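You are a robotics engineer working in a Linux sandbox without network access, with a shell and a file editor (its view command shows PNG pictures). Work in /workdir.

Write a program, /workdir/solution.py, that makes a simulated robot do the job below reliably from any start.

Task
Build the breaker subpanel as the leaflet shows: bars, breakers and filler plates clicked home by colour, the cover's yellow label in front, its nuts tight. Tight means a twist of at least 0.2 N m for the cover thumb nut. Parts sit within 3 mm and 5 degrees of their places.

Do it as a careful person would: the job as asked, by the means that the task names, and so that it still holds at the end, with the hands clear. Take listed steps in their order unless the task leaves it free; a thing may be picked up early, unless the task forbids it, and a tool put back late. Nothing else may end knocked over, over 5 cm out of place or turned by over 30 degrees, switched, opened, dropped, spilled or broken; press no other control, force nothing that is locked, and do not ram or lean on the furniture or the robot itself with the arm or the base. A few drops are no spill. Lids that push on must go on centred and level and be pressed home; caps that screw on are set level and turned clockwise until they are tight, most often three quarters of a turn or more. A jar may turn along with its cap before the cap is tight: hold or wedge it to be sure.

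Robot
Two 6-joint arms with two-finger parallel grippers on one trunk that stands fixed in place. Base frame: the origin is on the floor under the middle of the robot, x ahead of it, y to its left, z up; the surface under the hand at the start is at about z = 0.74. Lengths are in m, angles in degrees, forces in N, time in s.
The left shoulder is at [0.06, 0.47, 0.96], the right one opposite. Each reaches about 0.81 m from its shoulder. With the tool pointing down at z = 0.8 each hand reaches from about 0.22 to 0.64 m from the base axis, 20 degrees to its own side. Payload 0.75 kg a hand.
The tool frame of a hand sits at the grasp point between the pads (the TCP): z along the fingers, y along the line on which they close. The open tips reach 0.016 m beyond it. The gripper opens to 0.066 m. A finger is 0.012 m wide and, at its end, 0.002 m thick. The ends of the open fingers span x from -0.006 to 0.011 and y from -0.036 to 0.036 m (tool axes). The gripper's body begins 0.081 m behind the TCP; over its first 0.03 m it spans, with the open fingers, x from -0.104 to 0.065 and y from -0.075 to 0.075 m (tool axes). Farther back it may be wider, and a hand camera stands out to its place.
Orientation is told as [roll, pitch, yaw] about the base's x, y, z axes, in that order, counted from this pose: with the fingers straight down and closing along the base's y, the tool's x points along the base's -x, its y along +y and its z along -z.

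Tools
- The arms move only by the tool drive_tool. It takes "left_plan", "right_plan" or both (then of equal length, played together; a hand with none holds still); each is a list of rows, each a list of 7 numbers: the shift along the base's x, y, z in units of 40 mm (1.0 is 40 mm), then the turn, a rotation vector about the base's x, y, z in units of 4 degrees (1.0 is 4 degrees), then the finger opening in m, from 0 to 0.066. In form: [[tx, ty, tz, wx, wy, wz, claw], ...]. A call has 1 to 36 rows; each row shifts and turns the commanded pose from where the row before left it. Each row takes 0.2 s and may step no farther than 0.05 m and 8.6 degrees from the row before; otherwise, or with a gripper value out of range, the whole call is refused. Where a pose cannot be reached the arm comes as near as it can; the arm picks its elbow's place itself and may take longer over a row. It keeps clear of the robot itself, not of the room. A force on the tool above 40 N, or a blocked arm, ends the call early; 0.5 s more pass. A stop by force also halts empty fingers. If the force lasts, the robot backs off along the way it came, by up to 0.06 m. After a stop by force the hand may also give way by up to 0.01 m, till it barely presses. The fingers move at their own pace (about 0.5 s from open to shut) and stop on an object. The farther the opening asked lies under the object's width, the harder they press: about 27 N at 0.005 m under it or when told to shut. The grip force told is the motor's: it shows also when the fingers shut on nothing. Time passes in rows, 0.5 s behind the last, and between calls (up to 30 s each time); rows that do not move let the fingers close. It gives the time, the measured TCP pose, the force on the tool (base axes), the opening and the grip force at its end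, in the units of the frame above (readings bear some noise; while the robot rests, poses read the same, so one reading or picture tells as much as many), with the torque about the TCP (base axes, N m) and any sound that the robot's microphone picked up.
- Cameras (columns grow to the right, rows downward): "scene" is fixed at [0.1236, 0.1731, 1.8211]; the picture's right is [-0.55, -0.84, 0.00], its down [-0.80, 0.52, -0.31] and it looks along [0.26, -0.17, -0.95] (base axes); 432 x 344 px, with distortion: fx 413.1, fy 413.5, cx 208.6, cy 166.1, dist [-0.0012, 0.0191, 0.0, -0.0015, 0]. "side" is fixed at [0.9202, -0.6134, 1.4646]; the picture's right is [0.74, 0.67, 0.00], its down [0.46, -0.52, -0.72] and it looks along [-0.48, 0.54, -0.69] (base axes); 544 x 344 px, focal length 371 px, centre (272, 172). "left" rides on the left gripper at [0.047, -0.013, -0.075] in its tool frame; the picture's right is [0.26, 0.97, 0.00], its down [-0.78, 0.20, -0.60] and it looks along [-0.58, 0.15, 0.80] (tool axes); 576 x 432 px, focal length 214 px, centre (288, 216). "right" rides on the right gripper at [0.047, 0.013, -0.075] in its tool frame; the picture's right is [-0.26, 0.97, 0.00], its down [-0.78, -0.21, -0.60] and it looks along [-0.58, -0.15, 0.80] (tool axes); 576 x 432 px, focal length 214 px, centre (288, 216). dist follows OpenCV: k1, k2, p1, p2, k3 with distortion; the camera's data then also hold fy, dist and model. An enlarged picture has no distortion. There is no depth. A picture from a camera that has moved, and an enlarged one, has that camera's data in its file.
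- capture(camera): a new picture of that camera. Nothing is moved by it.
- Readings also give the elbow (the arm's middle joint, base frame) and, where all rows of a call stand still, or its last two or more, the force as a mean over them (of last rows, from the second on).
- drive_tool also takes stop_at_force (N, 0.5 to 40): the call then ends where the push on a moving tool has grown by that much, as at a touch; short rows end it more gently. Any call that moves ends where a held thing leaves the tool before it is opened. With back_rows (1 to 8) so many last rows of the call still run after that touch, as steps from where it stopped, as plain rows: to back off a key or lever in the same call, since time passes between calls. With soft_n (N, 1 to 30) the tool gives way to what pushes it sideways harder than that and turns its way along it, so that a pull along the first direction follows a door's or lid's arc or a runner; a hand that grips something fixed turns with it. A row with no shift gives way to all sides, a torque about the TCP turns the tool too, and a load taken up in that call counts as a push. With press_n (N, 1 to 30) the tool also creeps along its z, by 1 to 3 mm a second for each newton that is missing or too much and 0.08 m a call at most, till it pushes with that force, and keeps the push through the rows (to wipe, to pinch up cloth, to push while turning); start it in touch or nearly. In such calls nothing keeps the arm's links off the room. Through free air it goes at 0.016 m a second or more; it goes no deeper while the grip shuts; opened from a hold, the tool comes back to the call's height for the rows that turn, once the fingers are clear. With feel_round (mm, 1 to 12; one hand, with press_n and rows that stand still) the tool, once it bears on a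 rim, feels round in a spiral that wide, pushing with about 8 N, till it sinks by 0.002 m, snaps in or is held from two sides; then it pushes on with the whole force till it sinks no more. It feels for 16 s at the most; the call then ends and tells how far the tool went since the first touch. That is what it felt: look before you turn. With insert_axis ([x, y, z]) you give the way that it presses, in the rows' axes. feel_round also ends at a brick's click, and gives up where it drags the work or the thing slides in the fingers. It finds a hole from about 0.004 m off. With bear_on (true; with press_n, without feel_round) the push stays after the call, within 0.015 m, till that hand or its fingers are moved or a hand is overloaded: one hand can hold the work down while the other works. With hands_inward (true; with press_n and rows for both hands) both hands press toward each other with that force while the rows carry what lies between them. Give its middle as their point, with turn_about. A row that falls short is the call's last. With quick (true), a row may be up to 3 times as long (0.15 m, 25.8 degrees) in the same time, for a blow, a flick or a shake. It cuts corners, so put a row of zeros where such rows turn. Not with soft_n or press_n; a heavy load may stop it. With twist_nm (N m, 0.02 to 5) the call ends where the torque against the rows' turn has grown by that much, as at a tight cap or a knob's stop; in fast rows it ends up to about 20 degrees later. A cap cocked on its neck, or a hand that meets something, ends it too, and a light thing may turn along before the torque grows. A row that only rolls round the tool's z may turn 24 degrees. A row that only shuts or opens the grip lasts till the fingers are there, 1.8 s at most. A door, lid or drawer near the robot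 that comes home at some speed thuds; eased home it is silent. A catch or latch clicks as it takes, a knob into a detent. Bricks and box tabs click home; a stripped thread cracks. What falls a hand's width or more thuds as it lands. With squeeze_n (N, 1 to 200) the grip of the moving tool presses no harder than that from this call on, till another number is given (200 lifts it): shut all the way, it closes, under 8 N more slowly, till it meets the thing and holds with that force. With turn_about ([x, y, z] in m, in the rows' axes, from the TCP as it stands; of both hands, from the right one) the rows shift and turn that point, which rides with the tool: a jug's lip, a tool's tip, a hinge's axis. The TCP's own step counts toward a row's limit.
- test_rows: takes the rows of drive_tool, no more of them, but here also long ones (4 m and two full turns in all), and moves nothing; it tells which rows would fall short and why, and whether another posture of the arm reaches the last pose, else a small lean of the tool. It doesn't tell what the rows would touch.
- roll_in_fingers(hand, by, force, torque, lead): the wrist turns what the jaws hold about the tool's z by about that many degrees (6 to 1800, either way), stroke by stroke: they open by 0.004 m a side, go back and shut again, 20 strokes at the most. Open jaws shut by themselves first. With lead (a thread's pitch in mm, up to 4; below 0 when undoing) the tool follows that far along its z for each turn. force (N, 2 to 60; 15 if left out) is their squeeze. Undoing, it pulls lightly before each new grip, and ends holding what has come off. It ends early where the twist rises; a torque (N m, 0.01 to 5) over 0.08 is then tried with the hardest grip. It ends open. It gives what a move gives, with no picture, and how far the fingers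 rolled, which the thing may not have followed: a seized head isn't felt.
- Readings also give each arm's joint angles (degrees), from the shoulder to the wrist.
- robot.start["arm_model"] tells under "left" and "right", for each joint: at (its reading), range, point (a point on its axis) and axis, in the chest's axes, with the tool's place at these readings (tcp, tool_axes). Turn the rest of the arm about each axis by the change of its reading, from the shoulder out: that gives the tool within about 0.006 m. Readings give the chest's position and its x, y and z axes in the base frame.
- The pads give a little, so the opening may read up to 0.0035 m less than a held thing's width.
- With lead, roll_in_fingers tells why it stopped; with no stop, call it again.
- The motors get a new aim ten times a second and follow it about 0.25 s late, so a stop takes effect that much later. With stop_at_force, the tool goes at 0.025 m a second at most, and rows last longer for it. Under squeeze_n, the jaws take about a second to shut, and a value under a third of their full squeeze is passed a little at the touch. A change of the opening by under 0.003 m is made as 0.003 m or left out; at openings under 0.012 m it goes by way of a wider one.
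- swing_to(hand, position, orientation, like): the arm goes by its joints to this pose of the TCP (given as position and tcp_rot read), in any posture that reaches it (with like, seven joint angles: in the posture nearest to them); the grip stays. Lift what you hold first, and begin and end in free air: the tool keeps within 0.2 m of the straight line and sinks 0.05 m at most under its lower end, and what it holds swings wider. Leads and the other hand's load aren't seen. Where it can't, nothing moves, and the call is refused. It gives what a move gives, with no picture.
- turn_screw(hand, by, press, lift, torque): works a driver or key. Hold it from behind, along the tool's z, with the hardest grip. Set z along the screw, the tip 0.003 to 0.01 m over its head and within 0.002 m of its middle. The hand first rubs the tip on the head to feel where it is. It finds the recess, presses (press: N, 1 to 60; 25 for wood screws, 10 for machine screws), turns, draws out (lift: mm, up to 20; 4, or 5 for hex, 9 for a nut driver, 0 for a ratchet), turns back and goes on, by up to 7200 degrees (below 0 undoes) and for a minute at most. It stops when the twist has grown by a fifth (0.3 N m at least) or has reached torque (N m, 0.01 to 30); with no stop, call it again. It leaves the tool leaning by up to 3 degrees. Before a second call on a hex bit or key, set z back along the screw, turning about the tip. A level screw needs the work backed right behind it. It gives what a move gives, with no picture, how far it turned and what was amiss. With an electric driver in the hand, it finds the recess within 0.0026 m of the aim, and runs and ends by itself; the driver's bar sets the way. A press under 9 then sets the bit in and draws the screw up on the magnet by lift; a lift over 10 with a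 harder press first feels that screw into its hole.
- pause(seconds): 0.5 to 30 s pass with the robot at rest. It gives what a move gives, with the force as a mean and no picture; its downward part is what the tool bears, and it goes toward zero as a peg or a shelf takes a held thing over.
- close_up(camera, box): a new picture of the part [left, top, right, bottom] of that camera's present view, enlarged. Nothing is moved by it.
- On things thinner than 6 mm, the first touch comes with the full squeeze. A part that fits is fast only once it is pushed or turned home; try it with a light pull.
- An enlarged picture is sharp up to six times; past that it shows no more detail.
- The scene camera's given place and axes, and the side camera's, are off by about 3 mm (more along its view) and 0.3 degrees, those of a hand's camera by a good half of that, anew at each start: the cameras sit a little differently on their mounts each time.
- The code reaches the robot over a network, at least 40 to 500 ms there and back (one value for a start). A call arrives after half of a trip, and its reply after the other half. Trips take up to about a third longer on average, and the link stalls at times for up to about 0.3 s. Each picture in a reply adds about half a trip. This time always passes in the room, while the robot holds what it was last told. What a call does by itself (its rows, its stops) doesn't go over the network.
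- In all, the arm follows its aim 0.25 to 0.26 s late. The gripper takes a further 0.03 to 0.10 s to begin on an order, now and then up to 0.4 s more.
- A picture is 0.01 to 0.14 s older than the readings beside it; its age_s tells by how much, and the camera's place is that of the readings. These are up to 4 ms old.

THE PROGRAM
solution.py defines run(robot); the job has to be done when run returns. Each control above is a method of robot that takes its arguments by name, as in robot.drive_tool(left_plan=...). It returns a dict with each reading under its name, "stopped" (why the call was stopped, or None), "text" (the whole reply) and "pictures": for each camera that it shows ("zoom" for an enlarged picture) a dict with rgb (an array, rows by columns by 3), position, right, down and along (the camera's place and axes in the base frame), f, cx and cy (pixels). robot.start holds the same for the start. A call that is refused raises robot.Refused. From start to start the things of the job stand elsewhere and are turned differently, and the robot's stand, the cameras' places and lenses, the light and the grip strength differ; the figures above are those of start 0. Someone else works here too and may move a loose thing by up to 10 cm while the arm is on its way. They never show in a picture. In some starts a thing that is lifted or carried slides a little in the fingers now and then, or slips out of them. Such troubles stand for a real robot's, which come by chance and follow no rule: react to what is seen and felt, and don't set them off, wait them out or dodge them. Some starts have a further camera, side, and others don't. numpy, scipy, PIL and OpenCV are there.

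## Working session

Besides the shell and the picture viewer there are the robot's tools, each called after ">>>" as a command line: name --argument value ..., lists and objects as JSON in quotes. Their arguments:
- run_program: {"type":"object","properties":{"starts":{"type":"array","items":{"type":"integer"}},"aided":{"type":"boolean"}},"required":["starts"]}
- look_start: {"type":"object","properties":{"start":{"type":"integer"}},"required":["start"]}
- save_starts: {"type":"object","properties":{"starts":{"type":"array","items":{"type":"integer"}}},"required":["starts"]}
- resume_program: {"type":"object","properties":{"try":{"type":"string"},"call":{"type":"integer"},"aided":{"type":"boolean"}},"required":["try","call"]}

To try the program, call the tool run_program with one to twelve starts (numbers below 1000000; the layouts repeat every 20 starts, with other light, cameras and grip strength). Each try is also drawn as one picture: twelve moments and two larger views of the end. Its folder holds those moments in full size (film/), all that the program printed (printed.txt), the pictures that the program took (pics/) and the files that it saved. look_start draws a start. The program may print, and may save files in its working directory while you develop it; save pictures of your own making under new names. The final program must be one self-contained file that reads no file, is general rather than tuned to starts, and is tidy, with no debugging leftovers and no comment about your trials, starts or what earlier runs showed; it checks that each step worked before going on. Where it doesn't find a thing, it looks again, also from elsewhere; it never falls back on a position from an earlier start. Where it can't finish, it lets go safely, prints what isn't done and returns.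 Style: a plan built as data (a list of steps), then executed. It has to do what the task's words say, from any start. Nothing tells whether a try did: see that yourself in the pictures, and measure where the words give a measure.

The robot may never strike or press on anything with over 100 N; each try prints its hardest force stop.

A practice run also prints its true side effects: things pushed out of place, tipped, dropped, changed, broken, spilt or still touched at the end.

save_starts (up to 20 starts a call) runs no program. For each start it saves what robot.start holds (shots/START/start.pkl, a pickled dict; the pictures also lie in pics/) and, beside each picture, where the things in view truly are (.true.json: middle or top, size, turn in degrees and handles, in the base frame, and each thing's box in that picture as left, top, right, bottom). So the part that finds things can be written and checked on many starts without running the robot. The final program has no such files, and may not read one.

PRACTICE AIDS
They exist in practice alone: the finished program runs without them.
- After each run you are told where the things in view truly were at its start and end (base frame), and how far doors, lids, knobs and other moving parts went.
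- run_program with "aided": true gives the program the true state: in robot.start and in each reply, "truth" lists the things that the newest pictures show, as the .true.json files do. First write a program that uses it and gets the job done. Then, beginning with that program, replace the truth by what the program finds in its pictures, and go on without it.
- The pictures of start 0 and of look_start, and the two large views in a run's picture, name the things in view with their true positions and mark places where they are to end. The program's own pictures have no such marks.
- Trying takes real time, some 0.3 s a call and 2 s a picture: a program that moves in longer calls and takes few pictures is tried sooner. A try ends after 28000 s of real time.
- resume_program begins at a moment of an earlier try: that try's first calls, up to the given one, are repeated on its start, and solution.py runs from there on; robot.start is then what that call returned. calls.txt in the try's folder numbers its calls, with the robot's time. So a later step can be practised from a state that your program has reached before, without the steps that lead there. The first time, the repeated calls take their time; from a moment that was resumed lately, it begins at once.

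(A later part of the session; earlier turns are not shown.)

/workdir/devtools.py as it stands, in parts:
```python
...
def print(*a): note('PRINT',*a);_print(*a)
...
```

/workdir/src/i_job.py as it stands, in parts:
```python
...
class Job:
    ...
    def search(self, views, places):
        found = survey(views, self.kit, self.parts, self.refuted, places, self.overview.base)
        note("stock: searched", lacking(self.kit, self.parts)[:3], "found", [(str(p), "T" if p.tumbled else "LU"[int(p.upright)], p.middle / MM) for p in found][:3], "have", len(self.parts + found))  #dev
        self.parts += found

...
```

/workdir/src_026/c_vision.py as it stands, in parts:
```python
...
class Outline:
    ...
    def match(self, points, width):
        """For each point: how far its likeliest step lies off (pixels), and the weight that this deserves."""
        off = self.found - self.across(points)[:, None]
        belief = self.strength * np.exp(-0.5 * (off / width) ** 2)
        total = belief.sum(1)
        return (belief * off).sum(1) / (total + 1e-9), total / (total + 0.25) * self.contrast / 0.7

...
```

```bash
cd /workdir && cat > st1.py <<'E'
import glob,re,sys,collections,numpy as np
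np.set_printoptions(precision=1,suppress=True)
R=collections.defaultdict(list)
for d in sorted(sum((glob.glob('runs/'+p) for p in sys.argv[1:]),[])):
    L=open(d+'/log.txt').read().split('\n');cur=None
    for l in L:
        m=re.match(r'HOP (\w+) (\w+) (\w) cost (\S+) (\w+) w (\S+) lean (\d+) (\d+) \[(.*?)\] \[(.*?)\]',l)
        if m: cur=dict(d=d[5:],kind=m[2],hand=m[5],w=m[6],lean=m[8],end=m[10].split(),ev=[]);R[m[2]].append(cur)
        elif l.startswith('HOP') or l.startswith('STROKE'): cur=None
        elif cur is not None:
            m=re.match(r'(lowered|wiggled) \[(.*?)\]',l)
            if m: cur['ev'].append((m[1][0],np.array(m[2].split(),float)))
            m=re.match(r'press (\d+) .*snap',l)
            if m: cur['ev'].append(('snap',int(m[1])))
            if 'passed its limit' in l and l.startswith('press'): cur['ev'].append(('FORCE',0))
            if l.startswith('PRINT') and 'slipped' not in l: cur['ev'].append((l[6:].split(':')[-1].split(';')[0],0))
for k,v in R.items():
    v=[c for c in v if c['ev'] and c['ev'][0][0]=='l']
    z=np.array([c['ev'][0][1] for c in v]);print(k,len(v),'first lowered z pct',np.percentile(z[:,2],[5,25,50,75,90,95]),'x',np.percentile(z[:,0],[5,50,95]),'y',np.percentile(z[:,1],[5,50,95]),'snap',collections.Counter(e[1] for c in v for e in c['ev'] if e[0]=='snap').most_common())
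    for c in v:
        if len(c['ev'])>(1 if k=='nut' else 2) or (k in('breaker','main') and c['ev'][0][1][2]>3.2): print('   ',c['d'],c['hand'],c['w'],'lean',c['lean'],*c['end'][:2],'|',*['%s%s'%(a,b) for a,b in c['ev']][:9])
E
python3 st1.py '024*' '026*' | sed 's/  */ /g' | cut -c1-230
```

```text
bar 47 first lowered z pct [-1.1 -0.6 0.1 0.6 0.8 1.6] x [-0.7 0.4 1.1] y [-0.5 0.3 1.3] snap [(18, 18), (15, 12), (12, 9), (21, 6), (24, 2)]
 024_start115 right 12.3 lean 30 0.0 -121.0 | l[ 0.9 -0.7 5.5] w[0. 1.5 4.7] l[ 1.4 1. 12.3] w[0.2 1. 4.5] l[-2. -1.9 3.7] w[-4. 2. 1.] snap18
 024_start119 right 12.3 lean 30 0.0 -121.0 | l[1.2 0.9 5.7] w[-1.1 4.4 3.7] l[ 0.8 -0.3 0.6] snap18
main 24 first lowered z pct [0.3 0.6 0.8 0.9 1.2 1.3] x [-0.3 0.4 1.9] y [-1.1 -0.2 0.6] snap [(18, 12), (15, 7), (12, 3), (21, 1), (24, 1)]
breaker 232 first lowered z pct [-0.4 0.3 0.7 1. 1.8 4.9] x [-0.4 0.8 2. ] y [-1.2 -0.1 1. ] snap [(15, 68), (12, 60), (18, 46), (21, 36), (24, 11), (8, 6), (27, 1)]
 024_start101 right 43.4 lean 50 -43.0 -26.2 | l[0.9 0.7 4.6] snap12
 024_start101 right 12 lean 35 -43.0 -52.4 | l[0. 2.2 5.4] snap18
 024_start102 left 12 lean 40 43.0 0.0 | l[ 4. -3.3 9.4] w[ 1.6 -0.1 0.9] snap12
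 024_start102 left 12 lean 50 43.0 -52.4 | l[ 0.3 -0.3 3. ] l[ 1.1 -0.7 2.8] FORCE0 it does not click home0
 024_start105 right 12 lean 20 -43.0 0.0 | l[ 1.7 1.7 10.4] w[ 3.6 3. 10.3] l[1. 0.8 1.2] snap15
 024_start105 right 12 lean 20 -43.0 -26.2 | l[ 3.1 3. 10.7] w[ 3.8 3.2 10.5] l[0.9 1.4 1.2] snap21
 024_start110 left 12 lean 20 43.0 26.2 | l[ 3.2 -2.1 9.5] w[ 5.2 -3.6 9.4] l[-0. -2. 3.1] snap18
 024_start110 left 12 lean 10 -43.0 26.2 | l[ 0.6 -1.3 3.7] snap27 it is not to be seen0
 024_start112 right 12 lean 30 43.0 -52.4 | l[3.6 1.3 6.8] snap21
 024_start112 left 12 lean 0 -43.0 78.7 | l[ 0.6 -2.7 9.1] w[ 1.4 -1.2 2.7] snap15
 024_start113 left 12 lean 50 43.0 26.2 | l[2.7 0.6 4.2] l[ 1.7 -0.1 2.2] it does not click home0
 024_start115 left 12 lean 10 -43.0 26.2 | l[1.1 1. 3.8] snap21
 024_start115 left 12 lean 20 -43.0 -26.2 | l[ 2.3 -0.3 6.4] snap18
 024_start115 left 12 lean 20 -43.0 -52.4 | l[ 2.2 -2.2 5. ] snap12
 024_start117 left 12 lean 40 -43.0 0.0 | l[-0. 0.2 -0.3] snap12 no hand gets to it0 no hand gets to it0 no hand gets to it0 no hand gets to it0 no hand gets to it0 no hand gets to it0 no hand gets to it0
 024_start119 right 43.4 lean 50 -43.0 -52.4 | l[3.2 1.4 7.8] w[0.2 0.8 0.4] snap18
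 026_start121 right 12 lean 35 -43.0 -52.4 | l[0.8 1.2 1.4] snap21 no hand gets to it0 no hand gets to it0 no hand gets to it0 no hand gets to it0 no hand gets to it0 no hand gets to it0 Not done ('lay', 'cover', 'steel')0
 026_start126 left 43.4 lean 15 -43.0 0.0 | l[ 7. -8.3 32.6] w[ 9.1 -10.5 32.5] l[ 6.7 -8.8 31.5] w[ 8.6 -10.1 31.3] l[ 2.7 -5.4 34.1] w[ 7.7 -13. 34.6] l[ 7. -10.3 34.9] w[ 9.8 -13.8 35.4] it does not go in0
 026_start128 right 43.4 lean 50 -43.0 0.0 | l[0.7 1.2 1.1] snap12 no hand gets to it0 no hand gets to it0 no hand gets to it0 no hand gets to it0 no hand gets to it0 no hand gets to it0 Not done ('click', 'breaker', 'red')0
 026_start131 left 12 lean 50 43.0 0.0 | l[ 0.6 -0.3 4.6] snap15
 026_start134 right 43.4 lean 60 -43.0 -26.2 | l[1.2 0.6 4.8] FORCE0 l[1.8 0.2 5.5] FORCE0 it does not click home0
 026_start137 right 12 lean 0 -43.0 -52.4 | l[1.4 0.9 5. ] snap15
nut 76 first lowered z pct [ 4.4 5.1 5.7 10.9 18.9 19.3] x [0.2 1.6 6. ] y [-1.1 0.3 3.6] snap []
 024_start101 right 25.6 lean 45 89.0 -134.0 | l[ 3. 2.8 10.7] it has not stayed on its stud0
 024_start101 right 25.6 lean 40 89.0 -134.0 | l[ 5.8 3.1 19.1] w[ 7.1 3.6 19.1] l[ 5.2 4.3 19.8] w[ 6.4 4.5 20.2] l[ 4.7 2.2 19.6] w[ 6.9 3.4 20.1] l[ 6. 4.3 20.2] w[ 6.9 4.7 20.6] it does not go in0
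 024_start101 right 25.6 lean 45 89.0 -134.0 | l[ 6.4 3.6 20. ] w[ 7.6 4.2 19.9] l[ 5.9 2.5 19.9] w[ 7.4 2.9 20.2] l[ 6.7 3.1 20.3] w[ 7.1 3.2 20.6] l[ 6.9 3.7 20.3] w[ 6.9 3.8 20.5] it does not go in0
 024_start101 right 25.6 lean 40 89.0 -134.0 | l[ 5.1 3.6 19.6] w[ 7.2 4.5 19.4] l[ 7.2 3.4 19.8] w[ 6.9 3.5 20. ] l[ 6.3 3.2 20. ] w[ 7.7 4.1 20.4] l[ 6.6 2.4 20.2] w[ 7.3 2.6 20.1] it does not go in0
 024_start101 right 25.6 lean 35 89.0 -134.0 | l[ 5.7 3.3 19.7] w[ 6.5 3.6 19.7] l[ 5.6 2.5 19.5] w[ 6.9 3. 19.7] l[ 4.6 1.9 19.5] w[ 7. 2.8 19.6] l[ 4.6 3. 19.1] w[ 6.8 4.3 18.8] it does not go in0
 024_start101 right 25.6 lean 50 89.0 -134.0 | l[ 5.4 3.6 18.9] w[ 6. 3.4 17.7] l[ 4.9 3.2 18.9] w[ 6. 3.8 18.3] l[ 5.6 3.7 19.5] w[ 6.1 4.6 18.7] l[ 6.2 3.2 21.4] w[ 5.9 3.8 19.2] it does not go in0
 024_start101 right 25.6 lean 35 89.0 -134.0 | l[ 5.6 3. 19. ] w[ 5.8 3.6 18.9] l[ 6.2 1.1 19.4] w[ 8.3 1.2 19.6] l[ 5.6 1.6 19.8] w[ 7.1 2.2 19.7] l[ 6.4 1.8 20.1] w[ 8. 2.8 20.1] it does not go in0
 024_start101 right 25.6 lean 45 89.0 -134.0 | l[ 5.3 3.9 19.2] w[ 6.2 4. 19.4] l[ 5.5 4. 19.9] w[ 7.1 4.4 19.5] l[ 6.2 3.2 19.5] w[ 7.4 3.9 19.1] l[ 6.1 4.3 19.9] w[ 7.2 4.1 20.1] it does not go in0
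 024_start101 right 25.6 lean 40 89.0 -134.0 | l[ 5.6 2.7 18.6] w[ 6.7 3.3 18.3] l[ 5.1 3. 19.4] w[ 6.8 3.9 18.8] l[ 6.2 3.4 19.4] w[ 6.3 3.6 19.1] l[ 6.1 3.3 20.5] w[ 7.1 3.6 20.8] it does not go in0
 024_start101 right 25.6 lean 55 89.0 -134.0 | l[ 7.4 -0.9 17.3] w[ 7.5 -0.1 17.4] l[ 5.4 3.1 19.3] w[ 6.8 3.3 19.3] l[ 5.2 2.6 19.3] w[ 7.3 3. 19.5] l[ 5.3 2.9 19.3] w[ 6.5 3. 19.1] it does not go in0
 024_start101 right 25.6 lean 50 89.0 -134.0 | l[ 4.3 2. 18.9] w[ 6.7 2.4 19.1] l[ 5.9 2.7 19.3] w[ 7.6 2.9 19.6] l[ 5.3 3.1 19.4] w[ 6.8 3.5 19.3] l[ 5.1 3.4 19.7] w[ 6.8 4. 19.7] it does not go in0
 024_start101 right 25.6 lean 60 89.0 -134.0 | l[ 4.5 2.6 18.7] w[ 6.9 2.4 18.8] l[ 5.7 3. 18.7] w[ 7. 2.6 18.5] l[ 5.1 2.6 18.6] w[ 6.1 2.4 18.3] l[ 4.9 2.8 18.5] w[ 6.9 3.1 18.4] it does not go in0
 024_start101 right 25.6 lean 35 89.0 -134.0 | l[ 4.8 3.2 18.5] w[ 5.9 3.9 18.3] l[ 6.1 2.5 19.2] w[ 6.3 3.3 19. ] l[ 5.5 3. 19.6] w[ 6.7 4. 19.9] l[ 6. 3.2 19.8] w[ 6.4 4. 20. ] it does not go in0
 024_start101 right 25.6 lean 45 89.0 -134.0 | l[ 6.4 4. 19.8] w[ 7.3 4.5 19.7] l[ 5.8 3.3 19.8] w[ 7.8 4.2 20. ] l[ 6.8 2.3 20.1] w[ 8.1 2.3 20.2] l[ 7.8 2.4 19.6] w[ 7.1 1.5 20. ] it does not go in0
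 024_start101 left 25.6 lean 40 89.0 134.0 | l[ 3.4 -2. 13.1] w[ 3. -1.4 8.4] it has not stayed on its stud0 it is not to be seen0 it is not to be seen0 it is not to be seen0 it is not to be seen0 it is not to be seen0 it is not t
 024_start104 right 25.6 lean 30 -89.0 134.0 | l[ 2. 5.6 13.3] w[ 1.9 5.5 13.5] l[2.2 0.6 5.3]
 024_start119 left 25.6 lean 40 89.0 134.0 | l[ 4.7 -1.1 13.7] w[ 4.3 -0.6 9.9]
 026_start129 right 25.6 lean 35 89.0 -134.0 | l[1.4 0.3 5.6] Not done ('start', 'nut', 'silver')0
 026_start134 right 25.6 lean 20 89.0 -134.0 | l[ 4. 2. 10.7] w[2.9 1.3 6.9] it does not sit level on its stud0
 026_start134 right 25.6 lean 10 89.0 -134.0 | l[ 4.5 2.3 18. ] w[ 5.9 3.7 17.7] l[ 3.2 3.4 18.1] w[ 5.8 4.7 16.9] l[ 4.2 2.2 17.8] w[ 6.5 3.9 18. ] l[ 5.1 2. 17.6] w[ 8.1 2.7 17.6] it does not go in0
 026_start134 right 25.6 lean 20 89.0 -134.0 | l[ 7.3 2.1 16.3] w[ 7.8 3.3 15.5] l[ 6.3 3.8 18.5] w[ 8.2 6. 18.9] l[ 6.1 1.5 18.6] w[ 8. 3.5 16.7] l[ 6.3 2.5 15.6] w[ 6.6 2.9 13.3] it does not stand as it was put0
 026_start137 right 25.6 lean 20 89.0 -134.0 | l[ 0.3 -0.6 6.1] Not done ('start', 'nut', 'silver')0
filler 29 first lowered z pct [-0.3 0.3 0.6 1.1 2.4 4.3] x [-0.7 -0.1 1.5] y [-0.4 0.5 1.2] snap [(15, 12), (18, 8), (12, 4), (21, 3), (24, 1)]
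 024_start108 right 11.8 lean 40 -43.0 -78.7 | l[1.4 0.7 4.2] w[-0. 1.3 2.8] snap12
 024_start115 right 31.4 lean 40 -43.0 -78.7 | l[-0.2 0.8 4.4] w[-0.2 1.5 4.5] l[2.8 0.2 4.9] w[3.1 0.9 4.7] l[0.3 1.1 2. ] snap15
 024_start119 right 11.8 lean 50 43.0 -78.7 | l[ 1.7 -0.2 6.4] w[3. 0. 5.9] l[ 1.5 -0.2 5.4] w[2.8 0.3 5.2] l[2.1 0.1 5.3] w[2.8 0.8 5.3] l[ 1. -0.6 4.7] w[3.1 0.6 4.7] it does not go in0
```

```bash
cd /workdir && cat > st2.py <<'E'
import glob,re,sys,collections,numpy as np
np.set_printoptions(precision=1,suppress=True,linewidth=200)
V=lambda s:np.array(s.split(),float)
R=collections.defaultdict(list)
for d in sorted(sum((glob.glob('runs/'+p) for p in sys.argv[1:]),[])):
    L=open(d+'/log.txt').read().split('\n');cur=None
    for i,l in enumerate(L):
        m=re.match(r'HOP (\w+) (\w+) (\w) cost (\S+) (\w+) w (\S+) lean (\d+) (\d+) \[(.*?)\] \[(.*?)\]',l)
        if m: cur=dict(d=d[5:],kind=m[2],hand=m[5],w=m[6],lean=m[8],end=V(m[10]));R[m[2]].append(cur)
        elif l.startswith('HOP') or l.startswith('STROKE'): cur=None
        elif cur is not None and 'low' not in cur:
            m=re.match(r'in hand .*?n (\d+) \[(.*?)\].* at \[(.*?)\]',l)
            if m:
                cur['corr']=V(m[2]);t=re.search(r'TRUE.*?\[(.*?)\].*tilt (\d+)',L[i+1]);cur['err']=V(t[1])-V(m[3]) if t else np.full(3,np.nan);cur['tilt']=t[2] if t else '?';cur['lands']=[]
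            m=re.match(r'land \[(.*?)\]',l)
            if m and 'lands' in cur: cur['lands'].append(V(m[1]))
            m=re.match(r'lowered \[(.*?)\]',l)
            if m: cur['low']=V(m[1])
for k,v in R.items():
    v=[c for c in v if 'low' in c and c['low'][2]<15]
    G=collections.defaultdict(list)
    for c in v: G[(c['hand'],c['end'][0])].append(c)
    for g,cs in sorted(G.items()):
        E=np.array([c['err'] for c in cs]);La=np.array([c['lands'][-1] for c in cs]);ok=[c for c in cs if c['low'][2]<(7.5 if k=='nut' else 3)];Lo=np.array([c['low']-c['lands'][-1] for c in ok])
        print(k,g[0],g[1],len(cs),'true-est',np.nanmean(E,0),np.nanstd(E,0),'land',La.mean(0),La.std(0),'n %.1f'%np.mean([len(c['lands']) for c in cs]),'drift',Lo.mean(0)[:2],Lo.std(0)[:2])
    if k=='nut':
        for c in v:
            if c['end'][0]>0 or c['low'][2]>7.5: print('    ',c['d'],c['hand'],c['lean'],c['end'][:2],'corr',c['corr'],'err',c['err'],'tilt',c['tilt'],'land',c['lands'][-1],'low',c['low'])
E
python3 st2.py '024*' '026*' 2>/dev/null| sed 's/  */ /g' | cut -c1-230
```

```text
bar left -170.0 4 true-est [-0.2 -0.7 4.1] [0.1 0.4 4.7] land [-0.5 0.8 0.4] [0.6 0.5 0.7] n 1.0 drift [ 0.8 -0.2] [0.8 1. ]
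bar left 0.0 19 true-est [-0.3 -0.1 4.9] [0.6 0.4 4.7] land [-0.4 0. -0.1] [0.7 0.6 0.7] n 1.1 drift [0.7 0.2] [1. 0.8]
bar right -170.0 5 true-est [0.1 0.1 6.2] [0.4 0.3 4.8] land [-0.3 -0.1 0.5] [0.6 0.8 1. ] n 1.0 drift [ 0.5 -0.1] [0.5 0.6]
bar right 0.0 19 true-est [ 0.4 -0.9 4.1] [1.3 1.2 4.2] land [-0.3 -0. 0. ] [0.6 0.7 0.7] n 1.2 drift [0.5 0.4] [0.6 1.1]
main left 43.0 24 true-est [ 0.1 -0. 17.7] [ 0.7 0.6 17. ] land [-0.2 -0.1 -0.2] [0.7 0.6 1.1] n 2.3 drift [ 0.8 -0.1] [0.8 0.8]
breaker left -43.0 104 true-est [-0.4 -0.3 19. ] [ 1.1 0.9 17.1] land [-0.1 0.1 0.3] [0.7 0.7 1.1] n 1.8 drift [ 0.9 -0.3] [0.9 0.7]
breaker left 43.0 54 true-est [-0.2 -0.1 19.9] [ 1.5 0.7 17. ] land [-0.2 -0.1 0.4] [0.8 0.6 1.1] n 1.9 drift [ 0.7 -0.1] [0.8 0.8]
breaker right -43.0 29 true-est [-0.2 -0.1 17.4] [ 1. 1.9 17.2] land [-0. -0.3 -0.1] [0.6 0.4 0.8] n 1.3 drift [0.9 0.3] [0.6 0.8]
breaker right 43.0 44 true-est [-0.6 0.2 16.4] [ 0.7 0.8 17.1] land [-0.1 -0.2 -0.4] [0.5 0.6 1. ] n 1.3 drift [0.9 0.5] [0.8 0.7]
nut left -89.0 8 true-est [-0.8 -0. 7.3] [1.3 0.7 2.5] land [-0.1 0.1 -0.1] [0.6 0.4 0.7] n 1.1 drift [ 1.3 -0.6] [0.6 0.7]
nut left 89.0 13 true-est [-1.1 0. 5.5] [1.1 1.3 3.7] land [-0.1 0.1 0.1] [0.8 0.7 0.8] n 1.5 drift [ 1.4 -0.3] [0.6 0.9]
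nut right -89.0 24 true-est [-0.7 -0.4 4.8] [0.7 0.8 3.7] land [ 0.2 -0.1 0.3] [0.7 0.6 0.6] n 1.1 drift [1. 0.5] [0.8 0.8]
nut right 89.0 16 true-est [-0.6 0. 5.1] [1.4 1.1 3.5] land [-0.3 -0.1 0.3] [0.7 0.6 0.9] n 1.2 drift [1.6 0.4] [1.1 0.7]
 024_start101 right 45 [ 89. -134.] corr [-0. 0.4 -1. ] err [-0.6 0.2 7.4] tilt 0 land [-0.7 0.5 0.7] low [ 3. 2.8 10.7]
 024_start101 left 40 [ 89. 134.] corr [ 0.7 1.1 -0.1] err [nan nan nan] tilt ? land [ 0.2 -0.6 0.7] low [ 3.4 -2. 13.1]
 024_start104 right 30 [-89. 134.] corr [0.2 0.1 0.1] err [-1.3 -0.8 8.4] tilt 0 land [-1.2 1.2 0.8] low [ 2. 5.6 13.3]
 024_start104 right 10 [ 89. -134.] corr [-0.1 0.2 -0.2] err [ 0.2 -0.9 8.9] tilt 0 land [ 0.3 -0.4 1.2] low [0.6 0.3 5. ]
 024_start104 left 30 [ 89. 134.] corr [1.3 0.5 0.6] err [nan nan nan] tilt ? land [-0.8 0.5 -1.5] low [ 0.5 -0.1 6.1]
 024_start105 right 30 [ 89. -134.] corr [ 0.7 -0.4 -0.1] err [-0.8 2.3 7.3] tilt 0 land [-0. -0.6 0.2] low [ 1. -0.6 6.3]
 024_start105 left 40 [ 89. 134.] corr [-0.4 -0.5 -0.8] err [-1.6 1.4 7.4] tilt 1 land [-0.7 -0.8 -0.5] low [0.2 0. 5.7]
 024_start107 right 40 [ 89. -134.] corr [ 0.6 -0.4 -0.4] err [nan nan nan] tilt ? land [ 0.3 -0.7 1.2] low [2.9 1.4 7.1]
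 024_start107 left 20 [ 89. 134.] corr [-0.4 -0.8 -0.4] err [nan nan nan] tilt ? land [-0.6 1.3 -1. ] low [ 1.2 -0.2 5.2]
 024_start108 right 40 [ 89. -134.] corr [ 0.4 -0.2 0.5] err [nan nan nan] tilt ? land [-0.7 -0.9 -1.5] low [ 2.3 -0.2 5.5]
 024_start108 left 10 [ 89. 134.] corr [ 0.5 0.5 -0.3] err [ 0.3 -0.5 8.5] tilt 0 land [0.6 0.3 0.8] low [ 0.6 -0.9 4.4]
 024_start110 right 30 [ 89. -134.] corr [ 1.1 0.3 -0.3] err [ 1.6 -1.1 7.5] tilt 0 land [0.6 0.6 1.5] low [ 3.1 2.2 11. ]
 024_start110 left 20 [ 89. 134.] corr [-0.6 -1.3 -0.2] err [nan nan nan] tilt ? land [0.3 0.8 0.9] low [1.7 0.2 4.8]
 024_start112 right 20 [ 89. -134.] corr [ 1.1 0. -0.4] err [ 0.2 -1.1 8.6] tilt 0 land [0.5 0.2 1.8] low [0.9 0.1 5.5]
 024_start112 left 20 [ 89. 134.] corr [-0.9 -0.6 -0.8] err [nan nan nan] tilt ? land [1.2 0.5 0.3] low [ 3. -1.1 6.5]
 024_start113 right 50 [-89. 134.] corr [-0.2 0.4 0. ] err [-0.1 0.8 6.7] tilt 0 land [-0.3 -0.6 -0.2] low [ 1.7 2.4 10.6]
 024_start113 right 30 [ 89. -134.] corr [ 0.4 0.5 -0.2] err [nan nan nan] tilt ? land [-0.6 0.4 0.2] low [0.8 0.6 5.1]
 024_start113 left 35 [ 89. 134.] corr [1.6 1.1 0.9] err [nan nan nan] tilt ? land [-1.7 0.8 0.5] low [0.7 0.4 6.3]
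 024_start115 right 10 [ -89. -134.] corr [-0.3 0.3 -0.7] err [nan nan nan] tilt ? land [0.9 0.4 1.2] low [ 2.7 0.8 10.9]
 024_start115 right 45 [ 89. -134.] corr [-0. -0.2 -0.7] err [-2.3 -1.3 7.2] tilt 1 land [-1.6 1.1 0. ] low [2.1 0.9 4.8]
 024_start115 left 20 [ 89. 134.] corr [-0.2 -1.7 -0.6] err [ 0. -2. 9.4] tilt 0 land [ 0.2 -0.3 -0.1] low [ 1.5 -0.3 4.5]
 024_start117 right 20 [ 89. -134.] corr [0.2 0.2 0.1] err [-0.4 0.8 7.2] tilt 0 land [-0.4 0.4 0.3] low [ 0.6 -0.4 5.9]
 024_start117 left 30 [ 89. 134.] corr [ 0.8 1.4 -0.4] err [nan nan nan] tilt ? land [-0.3 0.2 -0.9] low [ 0.8 -0.4 5.3]
 024_start119 right 45 [ 89. -134.] corr [-0.4 0.3 -3. ] err [nan nan nan] tilt ? land [-0.9 -0.8 -0.5] low [-0.2 0.3 6.2]
 024_start119 left 40 [ 89. 134.] corr [1.1 0.6 0.6] err [nan nan nan] tilt ? land [0.9 0.7 0.6] low [ 4.7 -1.1 13.7]
 026_start125 right 30 [ 89. -134.] corr [ 0.5 -0.6 -0.8] err [-2.1 1.7 0.8] tilt 0 land [ 0.3 -0.4 -0.1] low [ 1.2 -0.1 5.6]
 026_start125 left 35 [ 89. 134.] corr [-0.3 -1.5 -0.8] err [-2.7 1.4 0.3] tilt 1 land [-0.6 -0.7 0.6] low [0.5 0.3 5.8]
 026_start129 right 35 [ 89. -134.] corr [0.3 0.3 0.1] err [-0.9 -0.3 0.4] tilt 0 land [ 0.1 -0.4 1.4] low [1.4 0.3 5.6]
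 026_start134 right 20 [ 89. -134.] corr [ 0.2 0. -3.2] err [ 1.1 0.3 -0.1] tilt 0 land [-0. -0.4 -0.2] low [ 4. 2. 10.7]
 026_start135 right 50 [ 89. -134.] corr [ 0.5 -0.2 0.9] err [-3.1 -0.6 1.3] tilt 1 land [-0.7 -0.4 -0.9] low [ 2.2 -0.4 5.3]
 026_start135 left 30 [ 89. 134.] corr [ 0. -0.3 -0.2] err [-1.6 -0.3 1.9] tilt 1 land [ 0.1 -0.9 0.9] low [2.1 0.1 5.3]
 026_start137 right 20 [ 89. -134.] corr [ 0.5 0.9 -0.4] err [nan nan nan] tilt ? land [-1.6 -0.6 -0.2] low [ 0.3 -0.6 6.1]
filler left 43.0 3 true-est [nan nan nan] [nan nan nan] land [-0.3 -0.2 1. ] [0.6 0.5 0.7] n 2.0 drift [0.5 0.1] [1.2 0.5]
filler right -43.0 14 true-est [-0.4 -0.8 2. ] [0. 0. 0.] land [-0.1 0.1 0.5] [0.7 0.6 0.6] n 1.4 drift [0.1 0.5] [0.7 0.9]
filler right 43.0 12 true-est [nan nan nan] [nan nan nan] land [-0.4 -0.2 -0. ] [0.4 0.6 1. ] n 1.3 drift [0.5 0.4] [0.6 0.7]
```

```bash
cd /workdir && for s in 110 113 115 101; do echo "== $s"; grep -v "look share\|short" runs/024*$s/log.txt | sed 's/array//g; s/  */ /g' | grep -A14 "lowered \[ *[0-9.]* *[0-9.]* 1[01]\.[0-9]\]" | grep -A14 -m1 "lowered \[ *[0-9.]* *[0-9.]* 1[01]\.[06-9]\]" | cut -c1-160; done; echo;  grep -v "look share\|short" runs/024*119/log.txt | sed 's/array//g; s/  */ /g' | grep -A14 "lowered.*13.7" | cut -c1-160
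```

```text
== 110
lowered [ 3.1 2.2 11.0] [ 0.6 -0.9 0.3]
 [pic 78 t 1470]
sight silver nut share 0.76 n 24 like 0.81 [0.6 0.1 0.7] [-0.2 0.2 -0.0]
 TRUE cover thumb nut [ 90.0 -135.0 69.0] yaw 166.0 tilt 0 foot 62
RESULT silver nut [0.6 0.1 5.5] [-0.2 0.2 -0.0]

STROKE right 112.5 lean 40
 [pic 79 t 1476]
sight silver nut share 0.68 n 21 like 0.67 [0.5 0.3 1.0] [-0.0 0.0 -0.0]
 TRUE cover thumb nut [ 90.0 -135.0 69.0] yaw 166.0 tilt 0 foot 62
nut at [0.5 0.3 5.8]
land [ 0.7 -0.8 1.6]
land [ 1.5 -0.8 -0.5]
wind 0.15 True [-1.0 0.6 -1.6] w 24.2 0.13 1489.0
wind 0.15 True [-0.7 0.6 0.5] w 24.6 0.14 1502.7
== 113
lowered [ 1.7 2.4 10.6] [ 0.8 -0.8 0.3]
 [pic 87 t 1271]
sight silver nut share 0.82 n 35 like 0.73 [0.2 0.4 1.4] [-0.1 0.1 -0.0]
 TRUE cover thumb nut [-90.0 134.0 69.0] yaw 53.0 tilt 0 foot 62
RESULT silver nut [0.2 0.4 6.2] [-0.1 0.1 -0.0]

STROKE left 247.5 lean 0
 [pic 88 t 1289]
sight silver nut share 0.82 n 28 like 0.86 [-0.0 0.4 0.2] [-0.0 -0.0 0.0]
 TRUE cover thumb nut [-90.0 134.0 69.0] yaw 53.0 tilt 0 foot 62
nut at [-0.0 0.4 5.0]
land [ 0.8 -0.9 0.6]
wind 0.15 True [-1.3 -0.7 -2.1] w 24.8 0.0 1301.6
wind 0.15 True [-2.1 -0.8 -0.6] w 24.8 -0.03 1320.9
wind 0.15 True [-0.7 -0.7 -0.8] w 24.4 -0.01 1341.4
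== 115
lowered [ 2.7 0.8 10.9] [ 0.4 -0.7 0.1]
 [pic 74 t 1041]
sight silver nut share 0.76 n 20 like 0.87 [ 1.4 -0.7 0.7] [-0.1 0.6 0.0]
RESULT silver nut [ 1.4 -0.7 5.5] [-0.1 0.6 0.0]

STROKE right 165.0 lean 10
 [pic 75 t 1047]
sight silver nut share 0.79 n 22 like 0.80 [ 0.3 -0.1 -0.1] [0.0 0.0 0.0]
nut at [ 0.3 -0.1 4.7]
land [1.1 1.8 1.7]
land [-0.1 -0.3 2.4]
land [-0.5 -0.6 -1.7]
wind 0.15 True [ 0.5 -0.4 -3.3] w 24.4 0.07 1064.7
wind 0.15 True [ 0.7 -0.3 0.2] w 24.8 0.05 1081.0
wind 0.15 True [ 1.0 -0.4 0.1] w 24.4 0.08 1096.9
== 101
lowered [ 3.0 2.8 10.7] [ 0.7 -1.2 0.1]
 [pic 89 t 1542]
sight silver nut share 0.26 n 8 like 0.38 [0.2 0.7 0.6] [-0.1 0.4 -0.0]
 TRUE cover thumb nut [ 89.0 -133.0 71.0] yaw 157.0 tilt 20 foot 58
PRINT silver nut: it has not stayed on its stud; looking again
follow 0.73 [-2.2 0.0 0.0] [-0.0 0.0 -0.1]
[stock 2 t 1511]
stock: searched [('nut', 'silver')] 1 have 19 []

HOP silver nut U cost 18 right w 25.6 lean 40 40 [-163.5 -338.7 -0.0] [ 89.0 -134.0 55.0] t 1549.8
 [pic 90 t 1561]
sight silver nut share 0.84 n 30 like 0.69 [-2.5 2.7 -0.9] [ 0.0 0.0 -0.0]
land [ 0.2 -0.2 -0.4]
gripped 24.6 expected 25.6
 [pic 91 t 1573]

lowered [ 4.7 -1.1 13.7] [-0.7 -1.2 -0.0]
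wiggled [ 4.3 -0.6 9.9]
 [pic 104 t 2311]
sight silver nut share 0.73 n 23 like 0.51 [1.3 0.5 1.1] [-0.1 -0.4 -0.0]
RESULT silver nut [1.3 0.5 5.9] [-0.1 -0.4 -0.0]

STROKE left 67.5 lean 45
 [pic 105 t 2316]
sight silver nut share 0.73 n 26 like 0.53 [0.5 0.6 2.5] [-0.0 0.0 0.0]
nut at [0.5 0.6 7.3]
land [ 0.6 -0.0 2.0]
land [-0.2 0.0 0.7]
wind 0.15 True [ 0.7 1.9 -2.6] w 24.6 0.15 2328.7
wind 0.15 True [1.4 0.7 2.2] w 25.0 0.16 2339.5
wind 0.15 True [1.9 0.4 2.5] w 25.0 0.15 2350.7
```

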